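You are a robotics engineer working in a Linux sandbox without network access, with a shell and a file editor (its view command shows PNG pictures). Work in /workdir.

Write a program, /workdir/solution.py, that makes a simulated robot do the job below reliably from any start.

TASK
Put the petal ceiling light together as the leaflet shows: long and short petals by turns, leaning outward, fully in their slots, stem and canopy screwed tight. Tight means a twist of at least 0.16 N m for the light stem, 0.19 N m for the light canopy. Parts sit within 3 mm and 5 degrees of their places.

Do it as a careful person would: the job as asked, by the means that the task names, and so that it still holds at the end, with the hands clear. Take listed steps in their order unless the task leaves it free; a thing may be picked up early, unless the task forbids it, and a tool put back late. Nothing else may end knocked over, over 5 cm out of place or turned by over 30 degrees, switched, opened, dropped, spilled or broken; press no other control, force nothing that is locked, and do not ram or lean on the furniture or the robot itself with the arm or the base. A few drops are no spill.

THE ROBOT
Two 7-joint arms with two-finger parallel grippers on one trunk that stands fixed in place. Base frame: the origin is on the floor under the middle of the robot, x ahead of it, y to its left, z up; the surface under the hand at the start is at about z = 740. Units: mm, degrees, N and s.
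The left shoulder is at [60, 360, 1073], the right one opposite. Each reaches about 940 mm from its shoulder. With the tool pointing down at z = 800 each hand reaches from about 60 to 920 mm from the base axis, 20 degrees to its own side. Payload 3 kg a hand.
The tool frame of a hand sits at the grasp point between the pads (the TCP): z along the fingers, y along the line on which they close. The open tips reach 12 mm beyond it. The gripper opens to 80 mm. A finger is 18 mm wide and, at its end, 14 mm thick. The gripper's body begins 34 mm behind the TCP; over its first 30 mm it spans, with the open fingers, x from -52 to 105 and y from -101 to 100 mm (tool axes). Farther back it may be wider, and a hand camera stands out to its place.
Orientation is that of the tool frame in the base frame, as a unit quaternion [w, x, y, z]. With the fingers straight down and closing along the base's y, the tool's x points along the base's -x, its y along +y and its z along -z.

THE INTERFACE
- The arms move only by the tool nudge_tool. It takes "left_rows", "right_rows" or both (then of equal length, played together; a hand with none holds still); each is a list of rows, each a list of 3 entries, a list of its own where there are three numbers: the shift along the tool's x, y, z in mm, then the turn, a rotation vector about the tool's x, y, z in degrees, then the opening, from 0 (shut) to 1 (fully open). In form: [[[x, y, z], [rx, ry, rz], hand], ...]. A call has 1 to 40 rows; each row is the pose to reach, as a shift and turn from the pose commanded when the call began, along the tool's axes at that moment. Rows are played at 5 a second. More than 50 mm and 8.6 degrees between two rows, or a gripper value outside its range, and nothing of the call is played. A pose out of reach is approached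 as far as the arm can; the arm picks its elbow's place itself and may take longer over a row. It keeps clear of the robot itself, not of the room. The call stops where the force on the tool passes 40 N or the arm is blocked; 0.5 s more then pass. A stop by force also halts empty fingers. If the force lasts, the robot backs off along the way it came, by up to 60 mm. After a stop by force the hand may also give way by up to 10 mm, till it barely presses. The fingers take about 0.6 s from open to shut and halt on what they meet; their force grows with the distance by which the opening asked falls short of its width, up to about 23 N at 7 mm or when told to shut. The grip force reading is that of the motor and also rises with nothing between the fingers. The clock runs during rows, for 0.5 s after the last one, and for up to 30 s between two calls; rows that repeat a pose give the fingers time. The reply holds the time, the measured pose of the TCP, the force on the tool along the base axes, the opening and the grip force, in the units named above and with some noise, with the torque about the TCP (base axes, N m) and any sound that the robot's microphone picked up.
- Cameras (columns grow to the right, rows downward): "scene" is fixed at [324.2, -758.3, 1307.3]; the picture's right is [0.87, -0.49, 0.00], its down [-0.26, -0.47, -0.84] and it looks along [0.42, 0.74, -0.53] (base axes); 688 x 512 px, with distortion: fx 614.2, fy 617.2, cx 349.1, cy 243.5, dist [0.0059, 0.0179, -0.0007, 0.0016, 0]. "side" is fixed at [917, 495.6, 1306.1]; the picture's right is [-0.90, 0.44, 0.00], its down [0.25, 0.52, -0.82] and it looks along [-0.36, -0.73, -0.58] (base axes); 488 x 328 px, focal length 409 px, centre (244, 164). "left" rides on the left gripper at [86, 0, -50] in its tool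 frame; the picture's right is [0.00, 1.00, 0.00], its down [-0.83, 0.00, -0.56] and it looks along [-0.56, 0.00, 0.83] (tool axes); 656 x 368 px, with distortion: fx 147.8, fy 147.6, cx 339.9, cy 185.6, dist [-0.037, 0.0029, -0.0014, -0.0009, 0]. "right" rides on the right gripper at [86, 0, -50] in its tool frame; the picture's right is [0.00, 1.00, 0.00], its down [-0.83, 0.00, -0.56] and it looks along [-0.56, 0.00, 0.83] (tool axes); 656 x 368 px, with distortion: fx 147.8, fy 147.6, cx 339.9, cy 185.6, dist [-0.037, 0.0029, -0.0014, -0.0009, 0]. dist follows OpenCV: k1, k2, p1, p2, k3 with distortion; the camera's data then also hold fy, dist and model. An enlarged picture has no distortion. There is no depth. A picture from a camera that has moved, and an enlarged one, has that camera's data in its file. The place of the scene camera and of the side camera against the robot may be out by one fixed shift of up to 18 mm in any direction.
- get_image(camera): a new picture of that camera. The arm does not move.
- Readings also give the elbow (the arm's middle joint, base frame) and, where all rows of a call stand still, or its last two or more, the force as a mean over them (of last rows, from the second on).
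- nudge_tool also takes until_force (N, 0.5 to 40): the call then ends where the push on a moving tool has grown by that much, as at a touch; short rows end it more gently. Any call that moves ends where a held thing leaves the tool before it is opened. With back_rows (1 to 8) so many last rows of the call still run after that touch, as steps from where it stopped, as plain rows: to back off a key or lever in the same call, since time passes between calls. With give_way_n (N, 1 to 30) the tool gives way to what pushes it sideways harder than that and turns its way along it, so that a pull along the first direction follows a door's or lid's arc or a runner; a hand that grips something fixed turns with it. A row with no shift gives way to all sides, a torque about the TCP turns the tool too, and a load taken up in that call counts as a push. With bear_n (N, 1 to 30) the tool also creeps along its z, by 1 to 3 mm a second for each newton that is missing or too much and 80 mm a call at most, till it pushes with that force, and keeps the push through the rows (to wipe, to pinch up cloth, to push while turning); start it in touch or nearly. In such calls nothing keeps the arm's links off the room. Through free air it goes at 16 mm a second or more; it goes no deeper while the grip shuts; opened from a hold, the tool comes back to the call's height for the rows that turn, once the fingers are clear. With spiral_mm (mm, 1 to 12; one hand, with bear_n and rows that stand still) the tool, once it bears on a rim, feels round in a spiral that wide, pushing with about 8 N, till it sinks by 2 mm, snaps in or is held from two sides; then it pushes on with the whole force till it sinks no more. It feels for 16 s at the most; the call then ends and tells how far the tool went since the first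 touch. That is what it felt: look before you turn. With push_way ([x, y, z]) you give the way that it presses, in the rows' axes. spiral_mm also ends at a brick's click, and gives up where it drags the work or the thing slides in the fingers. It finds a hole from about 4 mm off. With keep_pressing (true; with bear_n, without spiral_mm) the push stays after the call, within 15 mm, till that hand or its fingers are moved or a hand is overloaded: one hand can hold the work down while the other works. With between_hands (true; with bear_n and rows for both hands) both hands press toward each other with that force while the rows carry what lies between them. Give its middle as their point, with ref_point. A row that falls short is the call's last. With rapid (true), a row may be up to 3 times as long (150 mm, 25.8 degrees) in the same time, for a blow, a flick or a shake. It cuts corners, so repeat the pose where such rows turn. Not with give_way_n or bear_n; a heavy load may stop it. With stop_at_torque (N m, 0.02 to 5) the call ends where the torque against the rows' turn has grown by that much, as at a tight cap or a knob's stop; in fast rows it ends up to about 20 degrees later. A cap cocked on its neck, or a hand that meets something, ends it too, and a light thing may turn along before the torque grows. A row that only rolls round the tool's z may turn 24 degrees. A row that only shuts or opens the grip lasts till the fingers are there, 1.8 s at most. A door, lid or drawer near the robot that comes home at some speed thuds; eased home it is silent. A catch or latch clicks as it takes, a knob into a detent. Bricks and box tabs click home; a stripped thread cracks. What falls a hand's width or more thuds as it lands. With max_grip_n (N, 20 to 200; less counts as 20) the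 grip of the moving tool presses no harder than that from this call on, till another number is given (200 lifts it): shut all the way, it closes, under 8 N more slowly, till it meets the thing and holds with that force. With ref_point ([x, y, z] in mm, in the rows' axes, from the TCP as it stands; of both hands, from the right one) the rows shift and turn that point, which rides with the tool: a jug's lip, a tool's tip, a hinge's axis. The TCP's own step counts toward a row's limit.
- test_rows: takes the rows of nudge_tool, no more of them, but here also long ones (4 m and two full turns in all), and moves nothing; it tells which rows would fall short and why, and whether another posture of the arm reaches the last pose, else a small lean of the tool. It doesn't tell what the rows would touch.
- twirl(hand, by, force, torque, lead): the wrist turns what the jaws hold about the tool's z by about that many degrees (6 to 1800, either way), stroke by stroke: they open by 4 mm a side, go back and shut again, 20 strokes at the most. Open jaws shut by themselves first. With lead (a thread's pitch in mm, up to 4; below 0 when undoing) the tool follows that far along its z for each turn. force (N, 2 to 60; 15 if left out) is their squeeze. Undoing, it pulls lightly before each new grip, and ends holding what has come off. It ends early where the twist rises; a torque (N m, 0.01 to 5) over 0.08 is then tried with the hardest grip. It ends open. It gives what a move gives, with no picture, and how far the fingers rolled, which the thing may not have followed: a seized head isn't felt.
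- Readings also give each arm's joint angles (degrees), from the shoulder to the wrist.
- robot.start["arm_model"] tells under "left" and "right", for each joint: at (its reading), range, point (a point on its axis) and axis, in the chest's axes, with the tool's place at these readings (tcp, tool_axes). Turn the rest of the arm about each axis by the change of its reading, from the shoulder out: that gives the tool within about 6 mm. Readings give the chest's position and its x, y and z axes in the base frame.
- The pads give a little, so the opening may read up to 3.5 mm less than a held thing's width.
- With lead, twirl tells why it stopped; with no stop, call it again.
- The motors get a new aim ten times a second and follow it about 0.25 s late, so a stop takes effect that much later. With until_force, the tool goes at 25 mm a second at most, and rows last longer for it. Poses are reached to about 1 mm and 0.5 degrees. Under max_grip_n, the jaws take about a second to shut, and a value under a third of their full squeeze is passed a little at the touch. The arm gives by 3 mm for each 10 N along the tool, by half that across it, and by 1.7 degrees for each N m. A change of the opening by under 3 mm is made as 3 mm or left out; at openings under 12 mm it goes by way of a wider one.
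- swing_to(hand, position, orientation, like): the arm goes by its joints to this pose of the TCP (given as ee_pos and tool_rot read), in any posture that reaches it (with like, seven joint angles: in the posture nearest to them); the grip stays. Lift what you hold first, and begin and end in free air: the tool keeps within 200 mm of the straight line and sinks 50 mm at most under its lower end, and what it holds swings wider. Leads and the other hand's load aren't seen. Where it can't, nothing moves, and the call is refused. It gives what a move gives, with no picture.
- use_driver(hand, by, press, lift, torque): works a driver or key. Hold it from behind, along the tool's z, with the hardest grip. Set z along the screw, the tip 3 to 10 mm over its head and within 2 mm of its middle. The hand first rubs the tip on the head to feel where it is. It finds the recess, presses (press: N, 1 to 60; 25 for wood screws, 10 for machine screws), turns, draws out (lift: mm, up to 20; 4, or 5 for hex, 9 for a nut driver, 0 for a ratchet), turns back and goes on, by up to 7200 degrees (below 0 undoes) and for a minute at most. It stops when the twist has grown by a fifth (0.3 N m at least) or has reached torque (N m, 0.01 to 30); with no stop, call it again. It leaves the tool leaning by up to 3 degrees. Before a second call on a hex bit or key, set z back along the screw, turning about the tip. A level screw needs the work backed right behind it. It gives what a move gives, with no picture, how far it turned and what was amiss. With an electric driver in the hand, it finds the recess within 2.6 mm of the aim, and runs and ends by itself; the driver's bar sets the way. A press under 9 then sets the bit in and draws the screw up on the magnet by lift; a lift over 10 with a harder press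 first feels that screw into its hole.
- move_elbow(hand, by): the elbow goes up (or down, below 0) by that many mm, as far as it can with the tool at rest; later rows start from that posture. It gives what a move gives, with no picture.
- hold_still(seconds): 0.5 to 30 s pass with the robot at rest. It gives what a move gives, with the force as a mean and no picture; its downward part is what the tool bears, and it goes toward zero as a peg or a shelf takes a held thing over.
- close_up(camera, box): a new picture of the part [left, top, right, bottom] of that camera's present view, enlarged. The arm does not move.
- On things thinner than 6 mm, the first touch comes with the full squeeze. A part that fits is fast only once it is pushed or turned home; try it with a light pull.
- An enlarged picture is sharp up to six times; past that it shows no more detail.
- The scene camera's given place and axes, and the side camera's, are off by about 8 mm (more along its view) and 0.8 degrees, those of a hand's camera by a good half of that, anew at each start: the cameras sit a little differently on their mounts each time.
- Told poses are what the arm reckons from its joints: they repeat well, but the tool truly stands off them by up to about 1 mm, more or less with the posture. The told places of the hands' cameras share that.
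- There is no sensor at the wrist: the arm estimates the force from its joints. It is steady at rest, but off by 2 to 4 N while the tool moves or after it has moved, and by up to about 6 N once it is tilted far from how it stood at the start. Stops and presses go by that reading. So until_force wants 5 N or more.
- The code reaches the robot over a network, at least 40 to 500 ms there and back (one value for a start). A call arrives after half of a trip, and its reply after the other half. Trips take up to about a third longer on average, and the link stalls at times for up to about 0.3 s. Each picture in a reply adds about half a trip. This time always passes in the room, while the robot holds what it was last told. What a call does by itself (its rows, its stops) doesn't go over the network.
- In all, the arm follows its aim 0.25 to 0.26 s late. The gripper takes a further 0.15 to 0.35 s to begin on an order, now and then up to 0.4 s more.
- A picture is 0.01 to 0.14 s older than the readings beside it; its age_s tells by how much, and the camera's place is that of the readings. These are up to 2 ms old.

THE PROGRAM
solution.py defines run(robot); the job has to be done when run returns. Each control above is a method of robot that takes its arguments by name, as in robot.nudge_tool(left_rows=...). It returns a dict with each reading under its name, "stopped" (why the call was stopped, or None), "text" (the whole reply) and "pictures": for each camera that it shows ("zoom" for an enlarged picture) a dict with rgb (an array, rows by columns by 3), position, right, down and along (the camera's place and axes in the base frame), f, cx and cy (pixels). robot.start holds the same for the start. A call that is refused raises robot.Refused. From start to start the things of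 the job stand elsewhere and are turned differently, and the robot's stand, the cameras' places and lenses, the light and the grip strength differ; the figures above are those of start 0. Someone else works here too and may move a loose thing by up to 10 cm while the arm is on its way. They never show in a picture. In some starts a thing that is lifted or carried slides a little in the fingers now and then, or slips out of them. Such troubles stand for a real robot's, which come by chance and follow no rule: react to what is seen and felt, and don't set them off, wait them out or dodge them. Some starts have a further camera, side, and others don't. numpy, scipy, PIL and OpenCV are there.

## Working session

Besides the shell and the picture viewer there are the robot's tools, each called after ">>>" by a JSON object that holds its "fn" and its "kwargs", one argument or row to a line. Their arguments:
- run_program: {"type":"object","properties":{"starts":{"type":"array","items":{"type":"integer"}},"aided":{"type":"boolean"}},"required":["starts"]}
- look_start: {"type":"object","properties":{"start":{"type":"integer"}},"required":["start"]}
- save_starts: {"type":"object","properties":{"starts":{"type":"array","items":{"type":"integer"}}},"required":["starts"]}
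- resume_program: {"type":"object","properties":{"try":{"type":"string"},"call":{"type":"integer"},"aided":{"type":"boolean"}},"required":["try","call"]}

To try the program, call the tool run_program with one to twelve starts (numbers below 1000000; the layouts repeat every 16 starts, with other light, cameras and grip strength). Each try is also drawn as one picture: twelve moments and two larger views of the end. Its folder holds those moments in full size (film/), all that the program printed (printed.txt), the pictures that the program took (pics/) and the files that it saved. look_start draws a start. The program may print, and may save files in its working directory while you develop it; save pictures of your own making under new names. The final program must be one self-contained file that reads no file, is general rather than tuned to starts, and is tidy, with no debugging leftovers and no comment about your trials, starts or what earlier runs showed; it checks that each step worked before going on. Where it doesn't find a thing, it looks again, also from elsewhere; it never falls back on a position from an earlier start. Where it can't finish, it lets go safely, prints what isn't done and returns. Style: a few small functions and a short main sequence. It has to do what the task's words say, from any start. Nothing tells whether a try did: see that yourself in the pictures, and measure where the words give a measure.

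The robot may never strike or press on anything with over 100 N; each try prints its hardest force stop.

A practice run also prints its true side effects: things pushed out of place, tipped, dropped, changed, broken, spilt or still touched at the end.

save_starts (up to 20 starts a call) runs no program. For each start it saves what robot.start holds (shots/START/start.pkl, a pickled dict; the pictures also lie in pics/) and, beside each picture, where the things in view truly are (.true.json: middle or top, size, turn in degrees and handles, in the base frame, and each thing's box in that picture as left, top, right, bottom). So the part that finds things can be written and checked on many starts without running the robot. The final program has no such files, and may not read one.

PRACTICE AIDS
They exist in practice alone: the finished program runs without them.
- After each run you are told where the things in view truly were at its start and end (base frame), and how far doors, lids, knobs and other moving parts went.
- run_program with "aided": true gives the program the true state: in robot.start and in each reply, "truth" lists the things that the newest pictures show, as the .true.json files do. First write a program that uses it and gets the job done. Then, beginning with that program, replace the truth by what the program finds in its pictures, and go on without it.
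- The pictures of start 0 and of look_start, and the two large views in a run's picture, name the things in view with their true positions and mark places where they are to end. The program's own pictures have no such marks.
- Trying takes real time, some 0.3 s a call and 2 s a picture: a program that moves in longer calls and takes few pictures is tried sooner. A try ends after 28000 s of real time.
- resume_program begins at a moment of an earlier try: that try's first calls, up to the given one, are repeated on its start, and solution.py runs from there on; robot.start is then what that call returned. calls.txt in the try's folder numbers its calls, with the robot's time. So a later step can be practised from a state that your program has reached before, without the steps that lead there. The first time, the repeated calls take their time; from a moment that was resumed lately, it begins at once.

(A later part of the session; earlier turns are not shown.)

```bash
cd /workdir && cat src/45_handling.py src/46_dragging.py src/48_mounting.py
```

```text
# ---------------------------------------------------------------- handling the parts

WAYS = np.array([spin[:3, 0] for spin in spins(15)])


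def pick(cell, arm, thing, views):
    """Take a thing that the views have just shown and lift it clear; gives the grasp.

    A petal that lies awkwardly is only slid to a better place; then there is no grasp.
    """
    cost, grasp = very_best_grasp(cell, arm, thing)
    lying = thing.shape in PETALS and thing.pose[2, 2] < 0.9
    plan = plan_drag(cell, arm, thing, cost) if lying and cost > AWKWARD else None
    if plan:
        return drag(cell, arm, thing, views, plan)
    if grasp is None:
        raise Trouble(f"no grasp is free on the {thing.shape.name}")
    arm.set_opening(grasp.opening)
    arm.travel(thing.pose @ grasp.tool @ shift(z=-APPROACH))
    confirm(cell, arm, thing, views)
    goal = thing.pose @ grasp.tool
    goal = shift(z=max(0, 0.8 - hand_height(goal, grasp.opening))) @ goal
    thing.tried.append(goal[:3, 3])
    arm.move(goal @ shift(z=-18), within=0.5)
    if arm.touch(goal, step=2) > 3:
        arm.move(goal @ shift(z=-APPROACH))
        raise Lost(f"something is in the way of the {thing.shape.name}")
    arm.set_opening(0)
    if arm.gap < max(0.6, grasp.width - 6):
        arm.set_opening(grasp.opening)
        arm.back_off(APPROACH)
        raise Trouble(f"the {thing.shape.name} slipped from between the fingers")
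    arm.take(thing)
    lift(cell, arm)
    look_at_held(cell, arm)
    return grasp


def drawn_aside(arm, obstacles):
    """The tool's pose with the held thing a little way from under the edges of what it lies against."""
    slides = shifts(np.r_[[(0, 0, 0)], 8 * WAYS] + 1.5 * UP)
    swept = np.vstack([moved(arm.held.pose, arm.held.shape.probe) + rise * UP for rise in (0, 8, 16, 24)])
    crowding = (ramp(obstacles.tree.query(moved(slides, swept), distance_upper_bound=11)[0], 10, 0) ** 2).sum(1)
    room = arm.room(obstacles, slides @ arm.tool)
    crowding[1:] += np.where(room[1:] > min(room[0], 1.2) - 0.1, 1, np.inf)
    return slides[crowding.argmin()] @ arm.tool


def lift(cell, arm):
    """Bring what has just been taken out of its slot, or off the table, and then into the open."""
    obstacles, upright = cell.obstacles(arm, but=arm.held), arm.held.pose[2, 2] > 0.9
    if not upright:
        arm.move(drawn_aside(arm, obstacles), step=2, within=2)
    arm.move(shift(z=24 if upright else 6) @ arm.tool, step=3)
    arm.move(arm.way_out(obstacles, arm.tool), step=8)


def let_go(arm, distance=50):
    arm.held = None
    arm.set_opening(max(arm.gap + 12, 22))
    arm.back_off(distance)


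def meeting_pose(cell, giver, grasp):
    """Where to hold a part so that the other hand can take it with a grasp; None if there is no such pose."""
    taker, hold, turns = giver.other, inverse(giver.grip), Rotation.random(5000, random_state=0)
    poses = many_poses(np.zeros((5000, 3)), turns) @ shift(*-(hold[:3, 3] + grasp.tool[:3, 3]) / 2)
    giving, taking = (poses @ hold)[:, :3, 2], (poses @ grasp.tool)[:, :3, 2]
    slant = 3 * np.maximum(giving[:, 2], taking[:, 2]) + giver.side * (giving - taking)[:, 1]
    places = np.array(list(itertools.product((480, 560), range(-200, 201, 100), (900, 960, 1020))))
    order = np.argsort(slant)[:40]
    poses = np.concatenate([shift(*place) @ poses[order] for place in places])
    over_hub = ramp(length(places[:, :2] - cell.hub.pose[:2, 3]), 220, 80)
    costs = np.add.outer(over_hub + (places[:, 2] - 900) / 150, slant[order]).ravel()
    stages = [(giver, hold), (giver, hold @ shift(z=-50)), (taker, grasp.tool), (taker, grasp.tool @ shift(z=-100))]
    strains, postures = zip(*(arm.strain(poses @ tool) for arm, tool in stages))
    costs += np.maximum(*strains[:2]) + np.maximum(*strains[2:])
    obstacles = cell.obstacles(but=giver.held)
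    for k in np.argsort(costs)[:min(200, np.isfinite(costs).sum())]:
        rooms = [obstacles.room_for(arm.kinematics, joints[k:k + 1], poses[k:k + 1] @ tool, 60)[0]
                 for (arm, tool), joints in zip(stages, postures)]
        balls = [arm_balls(stages[n][0].kinematics, postures[n][k:k + 1])[0] for n in (0, 2)]
        if min(*rooms, obstacles.room_at(moved(poses[k], giver.held.shape.probe))) > 20 and \
                length(balls[0][:, None] - balls[1]).min() > 2 * ARM_RADIUS + 30:
            return poses[k]
    return None


def plan_hand_over(cell, giver):
    """A grasp for the other hand, final or else one that leads on to a final one, and where to meet."""
    thing, hold = giver.held, inverse(giver.grip)
    direct, onward = (sorted(final_grasps(cell, arm, thing), key=lambda grasp: grasp.cost)
                      for arm in (giver.other, giver))
    grasps = direct + [grasp for grasp in grasps_of(thing.shape)[:900] if not grasp.final]
    if thing.shape not in PETALS:
        grasps = [grasp._replace(tool=spin @ grasp.tool) for grasp in grasps for spin in spins(45)]
    useful = (grasp for grasp in beside(thing.shape, hold, giver.gap, grasps)
              if grasp.final or not onward or any(beside(thing.shape, grasp.tool, grasp.width, onward, 9)))
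    for grasp in itertools.islice(useful, 12):
        where = meeting_pose(cell, giver, grasp)
        if where is not None:
            return grasp, where
    raise Trouble(f"the {thing.shape.name} cannot be passed to the other hand")


def meet(cell, giver, grasp, where):
    """Hold the part out and bring the other hand up to it; tells whether it sits as was thought."""
    thing, taker, views = giver.held, giver.other, []
    giver.travel(where @ inverse(giver.grip))
    look_at_held(cell, giver)
    taker.set_opening(grasp.opening)
    for step in COMING_IN:
        if len(views) > 1 and length(((thing.pose - where) @ grasp.tool)[:3] * (0, 0, 60, 1)).max() > 18:
            return False
        (taker.move if step is COMING_IN[-1] else taker.travel)(thing.pose @ grasp.tool @ step)
        views.append(taker.picture_of(thing, -step[2, 3] / 3))
        if len(views) > 1 and not look_at_held(cell, giver, views[-3:]):
            raise Trouble(f"the {thing.shape.name} is not seen in the {giver.name} hand")
    return True


def take_over(giver, grasp):
    thing, taker = giver.held, giver.other
    goal = thing.pose @ grasp.tool
    taker.move(goal @ shift(z=-18), within=0.5)
    taker.touch(goal, force=8, step=3)
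    taker.set_opening(0)
    if taker.gap < max(0.6, grasp.width - 5):
        let_go(taker, 100)
        raise Trouble(f"the {taker.name} hand missed the {thing.shape.name}")
    taker.take(thing)
    let_go(giver)


def hand_over(cell, giver):
    """Pass the part to the other hand; gives that hand and its grasp."""
    for _ in range(4):
        grasp, where = plan_hand_over(cell, giver)
        try:
            if meet(cell, giver, grasp, where):
                take_over(giver, grasp)
                giver.park()
                look_at_held(cell, giver.other)
                return giver.other, grasp
        except Trouble:
            if not giver.held:
                raise
            giver.shunned.append(where @ inverse(giver.grip))
        giver.other.park()
    raise Trouble(f"the {giver.held.shape.name} could not be passed on")


def stances(arm):
    """Ways to rest the held thing on the table: upright if it is round, else as low as the hand allows."""
    shape = arm.held.shape
    turns = np.concatenate([[np.eye(4), pose(axes=arm.held.pose[:3, :3])],
                            many_poses(np.zeros((4000, 3)), Rotation.random(4000, random_state=0))])
    middles, lowest = moved(turns, shape.middle[None])[:, 0], moved(turns, shape.vertices)[..., 2].min(1)
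    turns[:, :3, 3] = -np.c_[middles[:, :2], lowest]
    heights = middles[:, 2] - lowest
    heights[0] *= shape in PETALS
    tools = shift(z=TABLE) @ turns @ inverse(arm.grip)
    possible = (tools[:, 2, 2] < -0.5) & (hand_height(tools, arm.gap + 12) > 0.5)
    return [turns[k] for k in np.argsort(heights) if possible[k]]


def set_down(cell, arm):
    """Put what is held on a free spot away from the hub, within reach of an arm that can mount it."""
    thing, obstacles = arm.held, cell.obstacles(arm, but=arm.held)
    taker = min((arm, arm.other), key=lambda each: not final_grasps(cell, each, thing))
    spots = np.array(list(itertools.product(range(400, 741, 20), range(-500, 401, 20), [TABLE])))
    free = Obstacles(obstacles.points[obstacles.points[:, 2] < 1000] * (1, 1, 0)).tree.query(spots * (1, 1, 0))[0]
    costs = 4 * ramp(free, 130, 30) + length(spots - (540, 150 * taker.side, TABLE)) / 200
    costs += taker.strain(np.array([shift(*spot + 190 * UP) @ downward() for spot in spots]))[0].clip(0, 20)
    costs += arm.strain(np.array([shift(*spot + 100 * UP) @ downward() for spot in spots]))[0].clip(0, 20)
    costs += 4 * ramp(length(spots - cell.hub.pose[:3, 3]), 290, 200)
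    for stance in stances(arm)[:4]:
        tools = np.array([shift(*spot) @ spin @ stance @ inverse(arm.grip)
                          for spot in spots[np.argsort(costs)[:30]] for spin in spins(30)])
        strain, joints = arm.strain(tools)
        room = arm.room(obstacles, shift(z=10) @ tools, joints)
        strain += np.where(room > 9, np.repeat(np.sort(costs)[:30], 12), np.inf) + length(joints - arm.joints) / 300
        if np.isfinite(strain.min()):
            goal = tools[strain.argmin()]
            arm.travel(shift(z=50) @ goal)
            arm.move(shift(z=10) @ goal, within=0.5)
            arm.touch(shift(z=-6) @ goal, force=5, step=1)
            return let_go(arm, APPROACH)
    raise Trouble(f"there is no place for the {thing.shape.name}")


# ---------------------------------------------------------------- dragging a petal out of a tight spot

Drag = collections.namedtuple("Drag", "spot tool opening way poses")
SPANS = np.arange(6, 109, 6)


def finger_spots(thing):
    """Spots from which a fingertip takes a lying petal along: spot, direction, risk of slipping, edge's normal.

    Beside an edge it hooks the petal. On its back it holds best where the petal rises ahead of it,
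    as it does once one of its sides is pressed to the table.
    """
    skin = moved(thing.pose, thing.shape.skin)

    def tops(places):
        return np.where(length(skin[:, :2] - places[..., None, :2]) < 9, skin[:, 2], TABLE).max(-1)

    for along in (1, 2, 2.5, 3, 3.5, 4, 5, 5.5, 6, 6.4, 6.8):
        middle, width = on_spine(thing.shape, along)
        spot = moved(thing.pose, middle)
        spot[2] = min(tops(spot), spot[2] + 3)
        for way, rise in zip(WAYS, tops(spot + 6 * WAYS) - tops(spot)):
            if rise > -0.5:
                yield spot, way, 0.2 + 1.5 * ramp(rise, 1.2, 0), np.zeros(3)
        for outwards in unit(np.outer((1, -1), thing.pose[:3, 1] * (1, 1, 0))) if 3.5 <= along <= 6 else []:
            for way in WAYS[WAYS @ outwards < -0.45]:
                yield np.r_[spot[:2], TABLE + 6] + 0.3 * width * outwards, way, 0.3, np.zeros(3)
    flat = skin * (1, 1, 0) + (TABLE + 2) * UP
    tree, around = cKDTree(flat), (flat[::5, None] + 9 * WAYS).reshape(-1, 3)
    for spot in spread_out(around[tree.query(around)[0] > 8.7], 24):
        inwards = unit(flat[tree.query(spot)[1]] - spot)
        for way in WAYS[WAYS @ inwards > 0.6]:
            yield spot, way, 0, inwards


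def trailing(obstacles, thing, spots, ways, pressed):
    """How a lying thing moves, span by span, as spots on it are led along ways, and how far it pushes others.

    It swings as takes the least work; where it is pressed down, only to give way to something.
    """
    points, rows = moved(thing.pose, spread_out(thing.shape.skin, 60)), np.arange(len(spots))
    depths_of, angles = obstacles.depths_about(points.mean(0), points[:, 2].max() + 10), np.linspace(-9, 9, 9)
    swings = shifts(spots)[:, None] @ [turn(z=angle) for angle in angles] @ shifts(-spots)[:, None]
    moves, pushes, allowed = [shifts(0 * spots)], [], np.tile(depths_of(points), (len(spots), 1))
    for _ in SPANS:
        options = (shifts(SPANS[0] * ways) @ moves[-1])[:, None] @ swings
        places = moved(options, points)
        depths = depths_of(places)
        push = (depths - allowed[:, None]).max(-1)
        work = length(places - moved(moves[-1], points)[:, None]).mean(-1)
        work += 3 * push + np.outer(pressed, abs(angles))
        moves.append(options[rows, work.argmin(1)])
        pushes.append(push[rows, work.argmin(1)])
        allowed = np.minimum(allowed, depths[rows, work.argmin(1)])
    return np.stack(moves, 1), np.maximum.accumulate(pushes).T


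@functools.cache
def fingertips():
    """Many tool poses with the lowest corner of a finger at the origin, and their openings."""
    leans = np.random.default_rng(0).uniform((0, -60, -24), (360, 60, 24), (5000, 3))
    turns = np.array([downward(yaw, pitch) @ turn(x=roll) for yaw, pitch, roll in leans])
    openings = np.resize([0.0, 0.0, 80.0], len(turns))
    corners = [(9 * np.sign(x), (14 + opening / 2) * np.sign(y), -12)
               for (x, y), opening in zip(turns[:, 2, :2], openings)]
    return turns @ shifts(corners), openings


def finger_poses(arm, obstacles, spot):
    """The ways in which an arm can put a fingertip on a spot: tool poses, openings and costs, easiest first."""
    tools, openings = fingertips()
    tools = shift(*spot) @ tools
    left = obstacles.roughly_free(tools, openings + 4)
    costs = arm.strain(tools[left])[0] + 4 * (1 + tools[left, 2, 2]) + openings[left] / 80
    order = np.argsort(costs)[:np.isfinite(costs).sum()]
    return tools[left[order]], openings[left[order]], costs[order]


def finger_path(arm, obstacles, poses, way, skin, hooking):
    """The easiest of a fingertip's poses that has room to take a petal along a way; None if there is none.

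    Gives its pose, opening and cost, and the whole way: to hook the petal, it has to get to its skin first.
    """
    tools, openings, costs = poses
    left, down = np.arange(len(tools)), shifts(np.outer((2, 1.5, 1, 0.5, 0), HOVER * UP))
    for place in (way, way / 2, HOVER * UP, 2 * HOVER * UP):
        left = left[obstacles.roughly_free(shift(*place) @ tools[left], openings[left] + 4)]
    points = obstacles.near(tools[0, :3, 3] + way / 2, 300) if len(left) else None
    clear = (k for k in left if all(hand_room(tool, openings[k], skin) > spare
                                    for tool, spare in zip(down @ tools[k], [4, 2, 2] + [0, 0] * hooking)))
    for k in itertools.islice(clear, 20):
        idle = (step for step in range(0, 21, 2)
                if not hooking or hand_room(shift(*step * unit(way)) @ tools[k], openings[k], skin, 1) < -1)
        for whole in (way + step * unit(way) for step in itertools.islice(idle, 1)):
            along = shifts([*np.outer((1, 0.5, 0.17, 0.33, 0.67, 0.83), whole), whole + HOVER * UP])
            path = np.concatenate([along, down[::-1]]) @ tools[k]
            if all(hand_room(tool, openings[k], points, 2) > 1.2 for tool in path):
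                rooms = arm.room(obstacles, path, gap=openings[k])
                if rooms.min() > 1.2 and rooms[-1] > 4:
                    return tools[k], openings[k], costs[k], whole
    return None


def shut_off(obstacles, points):
    """How hard a lying thing is to get at, for many sets of its points: far off, or close to other things."""
    above = points.mean(-2) + 60 * UP
    return (8 * ramp(obstacles.tree.query(above)[0], 115, 40) + length(above[..., :2] - (450, 0)) / 10 +
            2 * ramp(obstacles.tree.query(points, distance_upper_bound=25)[0], 25, 0).mean(-1))


def plan_drag(cell, arm, thing, limit):
    """A drag after which a lying petal is easier to take, or at least lies more in the open; None if in vain."""
    graspers, skin = [Grasper(cell, each, thing) for each in cell.arms], moved(thing.pose, thing.shape.skin)
    obstacles, best, ends = graspers[0].obstacles, (limit, None), []
    spots, ways, slips, normals = map(np.array, zip(*finger_spots(thing)))
    moves, pushes = trailing(obstacles, thing, spots, ways, slips > 0)
    hooked = np.einsum("nsij,nj,ni->ns", moves[:, 1:, :3, :3], normals, ways) > 0.45
    points = moved(moves @ thing.pose, thing.shape.probe[::8])
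    prospects = shut_off(obstacles, points[:, 1:]) - shut_off(obstacles, points[0, 0]) + HOPELESS
    on_table = points[:, 1:, :, 0].min(-1) > min(TABLE_EDGE + 40, skin[:, 0].min())
    possible = np.logical_and.accumulate((hooked | (slips[:, None] > 0)) & (pushes < 6) & on_table, 1)
    costs = np.where(possible, SPANS / 50 + np.outer(slips, SPANS) / 15 + pushes / 2, np.inf)
    costs += thing.misgivings(spots)[:, None]
    poses_at = functools.cache(lambda spot: finger_poses(arm, obstacles, spot))
    for n, k in zip(*np.unravel_index(np.argsort((costs + 0.5 * prospects).ravel()), costs.shape)):
        end = points[n, k + 1]
        if len(ends) < 80 and costs[n, k] + 4.5 < best[0] and all(length(end - other).max() > 10 for other in ends):
            path = finger_path(arm, obstacles, poses_at(tuple(spots[n])), SPANS[k] * ways[n], skin, not slips[n])
            if path:
                ends.append(end)
                tool, opening, cost, way = path
                after = min(prospects[n, k], HOPELESS, best[0] - costs[n, k] - cost + 1)
                for grasper in graspers:
                    after = grasper.best(moves[n, k + 1] @ thing.pose, after)[0]
                if after < HOPELESS - 0.3 and costs[n, k] + cost + after < best[0]:
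                    poses = moves[n, k + 1::-1] @ thing.pose
                    best = costs[n, k] + cost + after, Drag(spots[n], tool, opening, way, poses)
    return best[1]


def drag(cell, arm, thing, views, plan):
    """Slide a petal with a fingertip, pressing if that is on the petal's back, and see where it came to."""
    arm.set_opening(plan.opening)
    arm.travel(shift(z=2 * HOVER) @ plan.tool)
    confirm(cell, arm, thing, views)
    arm.move(shift(z=25) @ plan.tool, within=0.5)
    on_its_back = max(arm.touch(plan.tool, force=5, step=2), plan.spot[2] - TABLE) > 3
    start = arm.tool
    options = {"bear_n": 5, "push_way": (-start[2, :3]).tolist()} if on_its_back else {"until_force": 9}
    stopped = on_its_back and arm.play(np.zeros((5, 6)), **options)
    for part in parts_of(np.r_[plan.way, 0, 0, 0], 20)[:, :3]:
        rest = (start[:3, 3] + part - arm.tool[:3, 3]) * (1, 1, not on_its_back)
        stopped = stopped or arm.play(parts_of(np.r_[rest @ start[:3, :3], 0, 0, 0], 2), **options)
    arm.move(shift(z=HOVER) @ arm.tool, step=5)
    before, thing.pose = thing.pose, plan.poses[0]
    views = views_of(cell, arm, thing, margin=20 + length(plan.way) / 2)
    swings = [shift(*plan.spot) @ turn(z=angle) @ shift(*-plan.spot) for angle in (0, 18, -18)]
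    guesses = [where @ inverse(before) @ swing @ before for swing in swings for where in plan.poses[::-2][::-1]]
    thing.pose, _ = cell.refit(thing, views, inverse(thing.pose) @ guesses)
    locate(cell, thing, views)
    if shifted(thing.shape, before, thing.pose) < 0.4 * shifted(thing.shape, before, plan.poses[0]):
        thing.tried.append(plan.spot)


# ---------------------------------------------------------------- mounting the parts

def off_seat(cell, thing, seat):
    """The shift of a part's lower end from a seat, and the angle by which it is out."""
    end = shift(z=thing.shape.vertices[:, 2].min())
    error = inverse(cell.hub.pose @ seat @ end) @ thing.pose @ end
    angles = twist(error)[3:] if thing.shape in PETALS else np.degrees(np.arccos(min(error[2, 2], 1)))
    return error[:3, 3], np.linalg.norm(angles)


def line_up(cell, arm, seat):
    """Bring the held part just over a seat, going by pictures of both from the same spot."""
    thing = arm.held
    for height in (8, 5, 5, 5):
        locate_hub(cell, arm)
        look_at_held(cell, arm)
        error, angle = off_seat(cell, thing, seat)
        if length(error[:2]) < 9 and angle < 2 and error[2] < ENTRY[thing.shape] + 12:
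            break
        arm.move(cell.hub.pose @ seat @ shift(z=ENTRY[thing.shape] + height) @ inverse(arm.grip), step=8)


def insert(cell, arm):
    """Bring the held part into the easiest free seat, or onto its thread.

    A petal first touches down beside its slot: that tells how far its tab is from the camera.
    """
    thing, entry = arm.held, ENTRY[arm.held.shape]
    seat = free_seats(cell, thing.shape)[seat_costs(cell, arm, thing, [inverse(arm.grip)]).argmin()]

    def tool_at(height, aside=(0, 0)):
        return cell.hub.pose @ seat @ shift(*aside, height) @ inverse(arm.grip)

    arm.travel(tool_at(entry + HOVER))
    tries = [(0, 0), (0, 0), (0, 1.4), (0, -1.4), (0.9, 0), (-0.9, 0), (0, 2.6), (0, -2.6)]
    for aside in [(-7, 0)] * (thing.shape in PETALS) + tries:
        line_up(cell, arm, seat)
        arm.move(tool_at(entry + 4, aside), within=0.25)
        arm.touch(tool_at(-6, aside))
        height = off_seat(cell, thing, seat)[0][2]
        if aside in tries and height < (entry + 3 if thing.shape in SCREWED else 3):
            return
        if height > entry - 10:
            sight = (cell.hub.pose @ seat)[:3, 3] - (arm.tool @ arm.mount)[:3, 3]
            arm.hold(shift(*sight / sight[2] * (entry - height)) @ thing.pose)
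        arm.move(shift(z=5 + max(0, entry - height)) @ arm.tool, step=4)
    arm.move(shift(z=HOVER) @ arm.tool)
    raise Trouble(f"the {thing.shape.name} does not go in")


def run_down(cell, arm):
    """Turn a part down its thread till the twist rises."""
    arm.held = None
    for _ in range(5):
        if cell.call("twirl", hand=arm.name, by=900, force=10, torque=0.07, lead=PITCH)["stopped"]:
            break
    arm.opening = min(arm.gap + 4, 80)


def hub_follows(cell, arm, presses):
    """Turn the gripped part on in short strokes, pressing down so hard in each; tells whether the hub came along."""
    locate_hub(cell, arm)
    start = cell.hub.pose
    for press in presses:
        last = cell.hub.pose
        arm.play(parts_of(np.array([0, 0, 0, 0, 0, 7.0]), 1), **({"bear_n": press} if press else {}))
        locate_hub(cell, arm)
        in_all, just_now = (twist(inverse(cell.hub.pose) @ before)[5] for before in (start, last))
        if in_all > (4.5 if just_now > 2.5 else 9):
            return True
    return False


def grip_on_axis(cell, arm, thing):
    """Take hold of a part that stands on its thread, with the wrist wound back."""
    grasp = next(grasp for grasp in grasps_of(thing.shape) if grasp.final)
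    middle = shift(*cell.hub.pose[:2, 3], moved(thing.pose, grasp.tool[:3, 3])[2])
    tools = np.array([middle @ downward(yaw) for yaw in range(0, 360, 10)])
    goal = tools[np.argmin(sum(arm.strain(tools @ turn(z=angle))[0] for angle in (0, 75, 150)))]
    arm.set_opening(grasp.opening)
    arm.travel(goal @ shift(z=-APPROACH))
    arm.move(goal, within=0.3)
    arm.set_opening(0)


def tighten(cell, arm, thing):
    """Turn a part on till the hub turns along or the fingers slip; either takes more than the twist asked for.

    The canopy's twist also goes through the stem. The hub is pressed down for it, and has to be seen to turn.
    """
    grip_on_axis(cell, arm, thing)
    followed = hub_follows(cell, arm, [0] * 6 if thing.shape is STEM else [8] * 13 + [6] * 3 + [4] * 3)
    let_go(arm, APPROACH)
    return followed or thing.shape is STEM
```

```bash
cd /workdir && cat src/00_head.py src/05_shapes.py; cat dev/wrap.py dev/d.py
```

```text
"""Put the petal ceiling light together: ring, short petals, long petals, stem, canopy.

The parts are found by fitting their shapes to the outlines in the hand cameras' pictures.
Poses are 4 x 4 matrices in the base frame; lengths are in mm and angles in degrees.
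"""
import collections
import contextlib
import copy
import functools
import itertools

import cv2
import numpy as np
from scipy import ndimage
from scipy.spatial import cKDTree
from scipy.spatial.transform import Rotation

TABLE, TABLE_EDGE = 740.0, 295.0
HANDS = ("right", "left")
ARM_RADIUS = 68.0
APPROACH, HOVER = 60.0, 35.0
PITCH = 1.25
AWKWARD, HOPELESS = 8.0, 17.0
UP = np.array([0.0, 0.0, 1.0])


class Trouble(Exception):
    """A step did not work out."""


class Lost(Trouble):
    """The table is not as it was thought to be."""


# ---------------------------------------------------------------- geometry

def pose(place=(0, 0, 0), axes=None):
    out = np.eye(4)
    out[:3, 3] = place
    if axes is not None:
        out[:3, :3] = axes
    return out


def shift(x=0.0, y=0.0, z=0.0):
    return pose((x, y, z))


def shifts(places):
    out = np.tile(np.eye(4), (len(places), 1, 1))
    out[:, :3, 3] = places
    return out


def turn(x=0.0, y=0.0, z=0.0):
    """The pose that turns by a rotation vector."""
    return pose(axes=cv2.Rodrigues(np.radians([x, y, z], dtype=float))[0])


def twist(of):
    """Shift and rotation vector of a pose."""
    return np.r_[of[:3, 3], Rotation.from_matrix(of[:3, :3]).as_rotvec(degrees=True)]


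def untwist(six):
    return shift(*six[:3]) @ turn(*six[3:6])


def inverse(of):
    return np.linalg.inv(of)


def moved(by, points):
    return np.asarray(points) @ np.swapaxes(by[..., :3, :3], -1, -2) + (
        by[:3, 3] if by.ndim == 2 else by[..., None, :3, 3])


def length(vectors):
    return np.linalg.norm(vectors, axis=-1)


def unit(vectors):
    vectors = np.asarray(vectors, float)
    return vectors / (length(vectors)[..., None] + 1e-12)


def tool_pose(place, along, closing):
    """The tool at a place, fingers along one direction, closing as near as may be along another."""
    z = unit(along)
    x = unit(np.cross(closing, z))
    return pose(place, np.c_[x, np.cross(z, x), z])


def downward(yaw=0.0, pitch=0.0):
    """Fingers down; with yaw 0 the camera looks ahead, and pitch swings the fingers that way."""
    return turn(z=yaw) @ turn(y=180 - pitch)


def spins(step, up_to=360):
    return [turn(z=angle) for angle in range(0, up_to, step)]


def ramp(value, zero, one):
    return np.clip((value - zero) / (one - zero), 0, 1)


# ---------------------------------------------------------------- shapes of the things

class Shape:
    """A body lofted through cross sections, with points along its edges and on its skin.

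    `marks` are closed lines on upward faces (slots, holes, rims) that show in pictures too.
    """

    def __init__(self, name, colour, sections, marks=(), spacing=2.5):
        self.name, self.colour = name, colour
        self.sections = np.array(sections, float)
        rings, corners = self.sections.shape[:2]
        self.vertices = self.sections.reshape(-1, 3)
        self.middle = (self.vertices.min(0) + self.vertices.max(0)) / 2
        self.radius = length(self.vertices - self.middle).max()
        index = np.arange(rings * corners).reshape(rings, corners)
        beside = np.roll(index, -1, 1)
        quads = np.stack([index[:-1], beside[:-1], beside[1:], index[1:]], -1).reshape(-1, 4)
        self.faces = list(quads) + [index[0, ::-1], index[-1]]
        self.normals = np.array([unit(np.cross(corners, np.roll(corners, -1, 0)).sum(0))
                                 for corners in (self.vertices[face] for face in self.faces)])
        self.edges = self._edge_points(spacing)
        self.marks = self._mark_points(marks, spacing)
        skin = np.vstack([polygon_points(self.vertices[face], spacing) for face in self.faces])
        self.skin = thinned(skin, spacing)
        self.probe = thinned(skin, 7)

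    def _edge_points(self, spacing):
        """Rows of: point, direction, and the normals of the two faces that meet there."""
        normals = {}
        for face, normal in zip(self.faces, self.normals):
            for ends in zip(face, np.roll(face, -1)):
                normals.setdefault(tuple(sorted(ends)), []).append(normal)
        return np.array([[point, unit(self.vertices[b] - self.vertices[a]), *pair]
                         for (a, b), pair in normals.items()
                         for point in line_points(self.vertices[a], self.vertices[b], spacing)])

    @staticmethod
    def _mark_points(marks, spacing):
        return np.array([[point, unit(b - a)] for line in marks
                         for a, b in zip(line, np.roll(line, -1, 0))
                         for point in line_points(a, b, spacing)]).reshape(-1, 2, 3)


def line_points(a, b, spacing):
    count = max(1, round(length(b - a) / spacing))
    return a + np.outer((np.arange(count) + 0.5) / count, b - a)


def polygon_points(corners, spacing):
    """Points all over a convex polygon."""
    middle = corners.mean(0)
    steps = int(length(corners - middle).max() / spacing) + 1
    rings = [middle + (corners - middle) * (k + 1) / steps for k in range(steps)]
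    return np.vstack([corners] + [line_points(a, b, spacing) for ring in rings[::-1]
                                  for a, b in zip(ring, np.roll(ring, -1, 0))])


def thinned(points, cell):
    _, first = np.unique(np.floor(points / cell).astype(int), axis=0, return_index=True)
    return points[first]


def circle(radius, height, corners=36):
    angle = np.arange(corners) * 2 * np.pi / corners
    return np.c_[radius * np.cos(angle), radius * np.sin(angle), np.full(corners, height)]


def oblong(thick, wide, height=0.0):
    return np.array([[u * thick / 2, v * wide / 2, height]
                     for u, v in ((1, -1), (1, 1), (-1, 1), (-1, -1))])


def block_shape(name, colour, size, spacing=4.0):
    return Shape(name, colour, [oblong(*size[:2]), oblong(*size)], spacing=spacing)


def round_shape(name, colour, outline, marks=()):
    return Shape(name, colour, [circle(r, z) for r, z in outline], marks)


def creased(thick, wide, height=0.0, crease=0.0):
    """An oblong whose middle stands out along x."""
    return np.array([[u * thick / 2 + crease * (0.5 - abs(v)), v * wide / 2, height]
                     for u in (1, -1) for v in (-u, 0, u)])


def petal_shape(name, colour, blade):
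    """Origin at the root of the tab, z up along the tab, x the way the blade leans.

    `blade` lists x, z and width where its facets meet.
    """
    slope = np.degrees(np.arctan2(*np.diff(np.array(blade)[:, :2], axis=0).T))
    slope = np.r_[slope[0], (slope[:-1] + slope[1:]) / 2, slope[-1]]
    sections = [creased(1.7, 11, -TAB_LENGTH), creased(3.2, TAB_WIDTH, 1.5 - TAB_LENGTH), creased(3.2, TAB_WIDTH)]
    sections += [moved(shift(x, 0, z) @ turn(y=lean), creased(1.3, width, 0, 1.55))
                 for (x, z, width), lean in zip(blade, slope)]
    shape = Shape(name, colour, sections)
    shape.spine = np.array([(0, -TAB_LENGTH, TAB_WIDTH)] + blade)
    return shape


TAB_WIDTH, TAB_LENGTH = 12.9, 20.0
HUB_TOP, POST_TOP, RING_HEIGHT, STEM_HEIGHT, STUD, CANOPY_HEIGHT = 26.0, 64.0, 30.0, 138.0, 8.0, 36.0
SLOTS = [turn(z=36 * k) @ shift(40, 0, HUB_TOP) for k in range(10)]

SHORT = petal_shape("short petal", "copper", [
    (0.6, 0.4, 13.8), (5.66, 4.46, 19.87), (20.1, 15.3, 26.17), (34.41, 30.4, 34.26), (44.46, 49.8, 39.13),
    (48.05, 67.65, 34.24), (48.87, 83.43, 6.4)])
LONG = petal_shape("long petal", "brass", [
    (1.0, 0.8, 13.8), (7.89, 7.9, 19.78), (28.07, 23.06, 31.96), (47.94, 44.01, 41.9), (61.93, 71.09, 47.94),
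    (66.87, 96.03, 41.97), (67.85, 118.04, 7.95)])
PETALS = (SHORT, LONG)
HUB = round_shape("hub", "brass", [(52, 8), (52, HUB_TOP)],
                  [moved(slot, oblong(3.5, 13.6)) for slot in SLOTS] + [circle(52, HUB_TOP)])
POST = round_shape("post", "brass", [(4, HUB_TOP), (4, POST_TOP)])
RING = round_shape("ring", "white", [(24, 0), (24, RING_HEIGHT)],
                   [circle(4.5, RING_HEIGHT, 16), circle(24, RING_HEIGHT)])
STEM = round_shape("stem", "brass", [(11, 0), (11, 18), (9.4, 20), (9.4, 98), (11, 100), (11, 130),
                                     (3.7, 130.1), (3.7, STEM_HEIGHT)])
CANOPY = round_shape("canopy", "canopy", [(16, 0), (16, 13), (21, 13.1), (26.3, 17), (28, 21), (28, CANOPY_HEIGHT)],
                     [circle(26, CANOPY_HEIGHT), circle(4, CANOPY_HEIGHT, 16)])
LAMP = round_shape("lamp", None, [(52, 0), (110, 100), (110, 150), (28, 222)])
RACK = block_shape("rack", "wood", (300, 91, 22))
BOARD = block_shape("board", "wood", (240, 64, 8))
LEAFLET = Shape("leaflet", "white", [oblong(4, 420) + end for end in ((2, 0, 5.5), (150.5, 0, 262.5))], spacing=6)
FOOT = Shape("leaflet's foot", "white", [oblong(152, 420, z) + (78, 0, 0) for z in (1, 6)], spacing=6)

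# The parts in the leaflet's order, how far each goes into its seat, and where the round ones sit.
PARTS = {RING: 1, SHORT: 5, LONG: 5, STEM: 1, CANOPY: 1}
ROUND, SCREWED = (RING, STEM, CANOPY), (STEM, CANOPY)
ENTRY = {RING: POST_TOP - HUB_TOP, SHORT: 16.0, LONG: 16.0, STEM: 9.0, CANOPY: 9.0}
SEAT_HEIGHT = {RING: HUB_TOP, STEM: HUB_TOP + RING_HEIGHT, CANOPY: HUB_TOP + RING_HEIGHT + STEM_HEIGHT - STUD}

# Parts of a hand in its tool frame, as ranges of x, y and z; a finger's y counts from its pad.
FINGER = [((-9, 9), (0, 15), (4, 12)), ((-9.5, 9.5), (0, 18), (-4, 4)), ((-10, 10), (0, 21), (-13, -4)),
          ((-10.5, 10.5), (0, 26), (-34, -13))]
PALM = [((-20, 20), (-102, 102), (-60, -34)), ((-28, 28), (-102, 102), (-160, -60)),
        ((-52, -20), (-16, 16), (-80, -40)), ((20, 106), (-13, 13), (-90, -43)), ((-48, 48), (-48, 48), (-290, -98))]
# Balls inside those parts: x, y, z and radius.
FINGER_BALLS = [(0, 7.5, 4.5, 8.5), (0, 9, -3, 9.5), (0, 11, -13, 10.5), (0, 15, -24, 11.5)]
PALM_BALLS = [(0, 82, -54, 24), (0, 50, -54, 24), (0, 17, -54, 24), (93, 0, -56, 18), (65, 0, -56, 18),
              (37, 0, -56, 18), (-39, 0, -53, 18), (0, 74, -88, 33), (0, 74, -131, 33), (93, 0, -77, 18),
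              (0, 0, -146, 52)]


def box_shape(ranges):
    (left, right), (near, far), heights = ranges
    middle = ((left + right) / 2, (near + far) / 2, 0)
    return Shape("hand", None, [oblong(right - left, far - near, z) + middle for z in heights], spacing=5)


ARM_BASE = Shape("arm's base", None, [circle(r, z, 16) for r, z in (
    (112, TABLE), (86, 900), (86, 1000), (102, 1030), (102, 1140))], spacing=14)
PALM_SHAPES = list(map(box_shape, PALM))
FINGER_SHAPE = Shape("finger", None, [oblong(18, far - near, z) + (0, (near + far) / 2, 0) for z, near, far in (
    (-34, 12, 27), (-22.1, 12, 27), (-22, 17, 27), (-5.7, 8.5, 17), (-5.6, 0, 17), (12, 0, 14.5))], spacing=4)


def hand_solids(tool, gap):
    fingers = [(FINGER_SHAPE, tool @ turn(z=side) @ shift(y=gap / 2)) for side in (0, 180)]
    return fingers + [(shape, tool) for shape in PALM_SHAPES]




# ======== DEV WRAPPER
import time as _t, pickle as _p, traceback as _tb, os as _os
np.set_printoptions(precision=1,suppress=True,linewidth=200)
_log=open('log.txt','w',buffering=1); _S={'n':0,'cell':None,'pic':0,'truth':{}, 'tr':[]}
_os.makedirs('o',exist_ok=True); _os.makedirs('st',exist_ok=True)
def L(*a): print(f'[{_S["n"]} {_S["cell"].readings["time"]:.0f}s]',*a,file=_log)
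def _wrap(owner,name,after=None,before=None):
    f=getattr(owner,name) if owner else globals()[name]
    def g(*a,**k):
        st=before(*a,**k) if before else None
        r=f(*a,**k)
        if after: after(r,st,*a,**k)
        return r
    if owner: setattr(owner,name,g)
    else: globals()[name]=g
def _nm(t): return f'{t.shape.name}{moved(t.pose,t.shape.middle).round().astype(int)}'
def _terr(t):
    T=_S['cell'].readings.get('truth')
    if not T: return ''
    c=moved(t.pose,t.shape.middle); w=t.shape.name.split()[0]; T=[np.array(x['centre'])-c for x in T if w in x['name']]
    return f' truth{min(T,key=length)}' if T else ' truth?'
def _call(r,st,cell,control,**k):
    _S['n']+=1; _S['elb']=_S.get('elb',0)+(control=='move_elbow')
    if r.get('stopped') and control!='close_up' and 'as much as was asked' not in r['stopped']: L('  stop',control,[x for x in k if x.endswith('rows')],r['stopped'][:110])
    ex=[l for l in r['text'].split('\n') if l.startswith(('sound','fingers rolled','strokes')) or 'heard' in l or 'microphone' in l]
    if ex: L('  note',control,*ex)
_wrap(Cell,'call',_call)
def _pre(cell,robot):
    _S['cell']=cell; _S['res']=None
    if robot.start.get('time',1)>0:
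        f=open('/workdir/dev/resume.txt').read().strip(); _S['res']=_p.load(open(f,'rb')); robot.start=_p.load(open(_os.path.dirname(f)+'/start.pkl','rb'))
    _p.dump(dict(robot.start),open('st/start.pkl','wb'))
def _ci(r,st,cell,robot):
    d=_S['res']
    if d:
        N={s.name:s for s,*_ in SOUGHT}; _S['n']=d['n']; _S['skip']=1; cell.call('hold_still',seconds=.5)
        for n,P,seat in d['things']: t=Thing(N[n],shift(z=740-P[2,3])@P if n=='leaflet' else P); t.seat=seat; cell.things.append(t)
        cell.clutter=d['clutter']; cell.surveys=1
        for a,(o,c) in zip(cell.arms,d['cams']): a.camera.offset,a.camera.table_colour,a.camera.learnt=o,c,True; a.opening=min(80,a.gap)
_wrap(Cell,'__init__',_ci,_pre)
def _dump(cell,*a):
    _p.dump(dict(n=_S['n'],things=[(t.shape.name,t.pose,t.seat) for t in cell.things],clutter=cell.clutter.astype(np.float32),cams=[(a.camera.offset,a.camera.table_colour) for a in cell.arms]),open(f'st/{_S["n"]}.pkl','wb'))
_ts=take_stock
def take_stock(cell):
    if _S.pop('skip',0): return
    t=_t.process_time(); _ts(cell); L('stock',f'cpu{_t.process_time()-t:.0f}',*[f'{s.name}:{len(cell.of(s))}' for s,*_ in SOUGHT],'clutter',len(cell.clutter)); L('   ',*[_nm(t) for t in cell.things if t.shape in PARTS and t.seat is None])
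def _tinit(self,*a):
    Exception.__init__(self,*a); L('TROUBLE',type(self).__name__,*a,'@',' '.join(f.name for f in _tb.extract_stack()[-9:-1] if f.name not in('g','run','_run','<module>'))); _S['tr'].append(f'{_S["n"]}:{a[0][:60]}')
    if 'falls short' in a[0]:
        m=next(x for x in _S['cell'].arms if x.name in a[0]); g=m.shunned[-1]; L('   short',g[:3,3],g[:3,2],twist(inverse(m.tool)@g),m.joints,m.kinematics.solve(g)[0][0],[l for l in _S['cell'].readings['text'].split('\n') if not l.startswith(('left_','right_','time','chest'))])
    c=_S['cell']; _p.dump(dict(things=[(t.shape.name,t.pose,t.seat) for t in c.things],clutter=c.clutter.astype(np.float32),readings={k:v for k,v in c.readings.items() if k not in('pictures',)},arms=[(c.things.index(a.held) if a.held in c.things else None,a.grip,a.opening,a.shunned,a.camera.offset,a.camera.table_colour) for a in c.arms],goal=_S.get('goal')),open(f'st/T{_S["n"]}.pkl','wb'))
    if len(_S['tr'])>13: raise KeyError('too many')
Trouble.__init__=_tinit
_wrap(Arm,'travel',None,lambda a,g:_S.update(goal=g))
def _overlay(r,st,cell,thing,views,*a,**k):
    where,sup=r; _S['sup']=sup
    if len(views)>3 or not views: return
    if sup<.62: _p.dump(dict(shape=thing.shape.name,guess=thing.pose,where=where,sup=sup,solids=[(s.name,P) for s,P in cell.solids(but=thing)],views=[(v.rgb,v.told,v.focal,v.centre,v.nearness.astype(np.float16),v.camera.offset,v.camera.table_colour) for v in views]),open(f'st/F{_S["n"]}.pkl','wb'))
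    ims=[]
    for v in views:
        im=v.rgb[...,::-1].copy(); v=v.among(cell.solids(but=thing))
        for u in v.project(outline(v,thing.shape,where)[0]): cv2.circle(im,tuple((u*16).astype(int)),10,(255,255,0),-1,cv2.LINE_AA,4)
        ims.append(cv2.resize(im,(int(im.shape[1]*400/im.shape[0]),400)))
    im=np.hstack(ims); cv2.putText(im,f'{_S["n"]} {sup:.2f}',(4,18),0,.6,(0,255,255),2); cv2.imwrite(f'o/{_S["n"]:04d}_{thing.shape.name[:2]}.jpg',im)
_wrap(Cell,'refit',_overlay)
def _d(t,P): return twist(inverse(P@shift(*t.shape.middle))@t.pose@shift(*t.shape.middle))
_wrap(None,'locate',lambda r,P,c,t,v:L('  locate',_nm(t),_d(t,P),f's{_S["sup"]:.2f}'+_terr(t)),lambda c,t,v:t.pose)
_wrap(None,'look_at_held',lambda r,P,c,a,v=None:L('  held',a.name,len(v or []),r,_d(a.held,P),f's{_S["sup"]:.2f} gap{a.gap}'+_terr(a.held)),lambda c,a,v=None:a.held.pose)
_wrap(None,'learn_camera',lambda r,s,c,a,v:L('camera',a.name,twist(a.camera.offset).round(2).tolist(),twist(c.hub.pose),_terr(c.hub)))
_wrap(None,'install',lambda r,s,c,sh:L('done',[(s.name[:2],len(c.mounted(s))) for s in PARTS],f'cpu{_t.process_time():.0f}'),lambda c,sh:(_dump(c),L('INSTALL',sh.name),_S.update(k=_S.get('k',0)+1),1/(_S['k']<50)))
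_wrap(None,'choose',lambda r,s,c,sh:L(' chose',r[0].__name__,_nm(r[2]),r[1].name))
def _g(g,P): T=P@g.tool; return f"{'F' if g.final else ''}w{g.width:.0f}/{g.opening:.0f}@{g.tool[2,3]:.0f} tilt{np.degrees(np.arccos(-T[2,2])):.0f} c{g.cost:.1f}"
_wrap(None,'very_best_grasp',lambda r,s,c,a,t:r[1] and L(' grasp',_g(r[1],t.pose),f'{r[0]:.1f}'))
_wrap(None,'plan_hand_over',lambda r,s,c,a:L(' meet',_g(r[0],r[1]),r[1][:3,3],'giver',(r[1]@inverse(a.grip))[:3,2],'taker',(r[1]@r[0].tool)[:3,2]))
_wrap(Arm,'take',lambda r,s,a,t:L('  closed',a.name,a.gap,a.cell.readings[a.name+'_contact_force']))
_wrap(Arm,'touch',lambda r,s,a,goal,**k:L('  touch left',twist(inverse(goal)@a.tool)[:3],a.cell.readings[a.name+'_contact_force']))
_wrap(None,'line_up',lambda r,s,c,a,seat:(_S.update(seat=seat),L('  lined',*off_seat(c,a.held,seat))))
_wrap(None,'insert',lambda r,s,c,a:L(' inserted',*off_seat(c,a.held,_S['seat']),twist(_S['seat'])[5].round()))
_wrap(None,'set_down',None,lambda c,a:L(' set_down',_nm(a.held)))
def _yaws(c):
    T=c.readings.get('truth') or []
    return ' '.join(f"{x['name'].split()[-1][:3]}{x.get('yaw',0):.0f}" for x in T if any(k in x['name'] for k in('hub','stem','canopy')))
_wrap(None,'locate_hub',lambda r,P,c,a,v=():L('  locate hub',twist(inverse(P)@c.hub.pose)[[0,1,5]],f'yaw{twist(c.hub.pose)[5]:.1f} s{_S["sup"]:.2f}',(_yaws(c),a.cell.readings[a.name+'_torque'][2],a.cell.readings[a.name+'_contact_force']) if len(c.mounted())>10 else ''),lambda c,a,v=():c.hub.pose)
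_wrap(None,'hub_follows',lambda r,s,c,a,*k:L('  hub_follows',r,twist(inverse(s)@c.hub.pose),a.tool[:3,3],a.cell.readings[a.name+'_torque']),lambda c,a,*k:c.hub.pose)
_wrap(None,'seat_under',lambda r,s,c,t,u:r is not None and L('  seat',u,*off_seat(c,t,r)))
_wrap(None,'plan_drag',lambda r,s,c,a,t,lim:L(' plan_drag',a.name,_nm(t),f'{lim:.1f}',t.pose[2,:3].round(2).tolist(),*([r.way[:2],'open',r.opening,'at',r.spot,r.tool[:3,2],'swing',twist(r.poses[0]@inverse(t.pose))[5].round()] if r else [None])))
_wrap(None,'drawn_aside',lambda r,s,a,o:length(r[:2,3]-a.tool[:2,3])>1 and L('  aside',r[:2,3]-a.tool[:2,3]))
_wrap(Arm,'unwind',lambda r,j,a:L(' UNWIND',a.name,j,a.joints),lambda a:a.joints)
_wrap(None,'drag',lambda r,P,c,a,t,*k:L('  dragged',moved(t.pose,t.shape.middle)-moved(P,t.shape.middle),twist(t.pose@inverse(P))[3:].round(),f's{_S["sup"]:.2f}'+_terr(t)),lambda c,a,t,*k:t.pose)
def _guard(name):
    f=globals()[name]
    def g(*a,**k):
        try: return f(*a,**k)
        except (ValueError,IndexError): L('TROUBLE BUG',_tb.format_exc()); _S['tr'].append(f'{_S["n"]}:BUG'); raise
    globals()[name]=g
for _n in('install','take_stock','empty_hands','check_seats'): _guard(_n)
def _chk(r,st,c,t,v,*a,**k):
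    if 'check_seats' in [f.name for f in _tb.extract_stack()[-4:]] and t.seat is not None: L('  check',t.shape.name,*off_seat(c,Thing(t.shape,r[0]),t.seat),f's{r[1]:.2f}')
_wrap(Cell,'refit',_chk)
if _os.path.exists('/workdir/dev/extra.py'): exec(open('/workdir/dev/extra.py').read())
_run=run
def run(robot):
    try: _run(robot)
    except Exception: L(_tb.format_exc()); print(_tb.format_exc()[-(300 if len(_S['tr'])<14 else 12):])
    c=_S['cell']; print(f'calls {_S["n"]} elb{_S.get("elb")} t{c.readings["time"]:.0f} cpu{_t.process_time():.0f} mem{__import__("resource").getrusage(0).ru_maxrss//1000}',[len(c.mounted(s)) for s in PARTS],[x.replace('the ','')[:44] for x in _S['tr'][:12]])
import sys,glob,pickle,time; sys.path.insert(0,'/workdir')
for _f in sorted(glob.glob('/workdir/src/*.py')): exec(compile(open(_f).read(),_f,'exec'))
from mont import mont
np.set_printoptions(precision=2,suppress=True,linewidth=160)
def show(view,things,sc=1,crop=None):
    im=cv2.resize(view.rgb[...,::-1],None,fx=sc,fy=sc,interpolation=cv2.INTER_CUBIC)
    for s,w in things:
        for u in view.project(outline(view,s,w)[0]): cv2.circle(im,tuple(((u+.5)*sc*16-8).astype(int)),8 if sc<2 else 12,(255,255,0),-1,cv2.LINE_AA,4)
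    return im
def load(s):
    L=pickle.load(open(f'/workdir/data/s{s}.pkl','rb')); tr=L[-1]; cams={h:Camera(h) for h in HANDS}
    t=[t for t in tr if 'hub' in t['name']][0]
    for h in HANDS:
        cams[h].learn_table_colour([View(cams[h],p) for p in L[:-1] if p['cam']==h and p['tag']=='survey'])
        H=calibrate(cams[h],shift(*t['centre'][:2],740)@turn(z=t['yaw']),[View(cams[h],p) for p in L[:-1] if p['cam']==h and p['tag']=='hub'],(7,7,5,4,3,2,1,.6,.6)); load.hub[h]=H; load.hv[h]=[View(cams[h],p) for p in L[:-1] if p['cam']==h and p['tag']=='hub']
    return [View(cams[p['cam']],p).among(hand_solids(p['tools'][p['cam']],p['gaps'][p['cam']])[:3]) for p in L[:-1] if p['tag']=='survey'],tr,H
load.hub={}; load.hv={}
NAMES={s.name:s for s in(HUB,RACK,BOARD,LEAFLET,CANOPY,RING,STEM,SHORT,LONG)}
class Fake:
    class Refused(Exception): pass
    def __init__(s,lay): s.start=pickle.load(open(f'/workdir/shots/{lay}/start.pkl','rb'))
def setpose(arm,T):
    q=Rotation.from_matrix(T[:3,:3]).as_quat(); r=arm.cell.readings; r[arm.name+'_ee_pos']=T[:3,3]; r[arm.name+'_tool_rot']=[q[3],*q[:3]]; r[arm.name+'_joint angles']=arm.kinematics.solve(T)[0][0]
def fake(lay):
    c=Cell(Fake(lay)); K,c.clutter=pickle.load(open(f'/workdir/data/k{lay+16}.pkl','rb')); c.things=[Thing(NAMES[n],P) for n,P in K]
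    for a in c.arms: setpose(a,shift(310,570*a.side,1090)@downward())
    return c
def gdesc(g,P):
    T=P@g.tool; return f"{'F' if g.final else ''}w{g.width:.0f}/{g.opening:.0f}@{g.tool[2,3]:.0f} tilt{np.degrees(np.arccos(-T[2,2])):.0f} c{g.cost:.1f}"
def fixleaf(nm,P): return shift(z=740-P[2,3])@P if nm=='leaflet' else P
def state(run,n):
    d=glob.glob(f'/workdir/runs/{run}*/st')[0]; f=Fake(0); f.start=pickle.load(open(d+'/start.pkl','rb')); c=Cell(f); S=pickle.load(open(f'{d}/{n}.pkl','rb'))
    for nm,P,seat in S['things']: t=Thing(NAMES[nm],fixleaf(nm,P)); t.seat=seat; c.things.append(t)
    c.clutter=S['clutter'].astype(float)
    for a in c.arms: setpose(a,shift(310,570*a.side,1090)@downward())
    return c
def near(c,*p): return min(c.things,key=lambda t:length(moved(t.pose,t.shape.middle)[:len(p)]-p))
import json
def pic(run,n):
    d=glob.glob(f'/workdir/runs/{run}*')[0]; calls=[int(l.split()[0]) for l in open(d+'/calls.txt') if 'close_up' in l]
    F=sorted(glob.glob(d+'/pics/*_zoom.json'),key=lambda f:int(f.split('/')[-1].split('_')[0])); f=F[calls.index(n)]
    p=json.load(open(f)); p['rgb']=cv2.imread(f[:-4]+'png')[...,::-1].copy(); return p
def last_state(run,n):
    return state(run,max(k for k in (int(f.split('/')[-1][:-4]) for f in glob.glob(f'/workdir/runs/{run}*/st/[0-9]*.pkl')) if k<=n))
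def at_pic(run,n,hand):
    c=last_state(run,n); a=c.arms[HANDS.index(hand)]; setpose(a,told_pose(pic(run,n))@inverse(a.mount)); return c,a
def trouble(run,n):
    d=glob.glob(f'/workdir/runs/{run}*/st')[0]; f=Fake(0); f.start=pickle.load(open(d+'/start.pkl','rb')); c=Cell(f); S=pickle.load(open(f'{d}/T{n}.pkl','rb'))
    for nm,P,seat in S['things']: t=Thing(NAMES[nm],fixleaf(nm,P)); t.seat=seat; c.things.append(t)
    c.clutter=S['clutter'].astype(float); c.readings.update(S['readings'])
    for a,(h,a.grip,a.opening,a.shunned,a.camera.offset,a.camera.table_colour) in zip(c.arms,S['arms']): a.held=None if h is None else c.things[h]
    return c,S['goal']
def fitcase(run,n):
    S=pickle.load(open(glob.glob(f'/workdir/runs/{run}*/st/F{n}.pkl')[0],'rb')); N=dict(NAMES,post=POST,**{FOOT.name:FOOT}); V=[]
    for rgb,T,f,c,nn,o,tc in S['views']:
        cam=Camera('x'); cam.offset,cam.table_colour=o,tc; v=View(cam,dict(rgb=rgb,position=T[:3,3],right=T[:3,0],down=T[:3,1],along=T[:3,2],f=f,cx=c[0]+.5,cy=c[1]+.5)); v.nearness=nn.astype(np.float32); V.append(v.among([(N[n],P) for n,P in S['solids']]))
    return N[S['shape']],S['guess'],V,S
def survey_of(run,last):
    """views of the 18 pictures up to a call"""
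    d=glob.glob(f'/workdir/runs/{run}*')[0]; calls=[int(l.split()[0]) for l in open(d+'/calls.txt') if 'close_up' in l and int(l.split()[0])<=last][-18:]
    c=last_state(run,last); S=pickle.load(open(sorted(glob.glob(d+'/st/[0-9]*.pkl'))[0],'rb')); V=[]
    for a,(a.camera.offset,a.camera.table_colour) in zip(c.arms,S['cams']): pass
    for k,n in enumerate(calls):
        a=c.arms[k//9]; v=View(a.camera,pic(run,n)); V.append(v.among(hand_solids(v.told@inverse(a.mount),30)[:3]))
    return c,V
```

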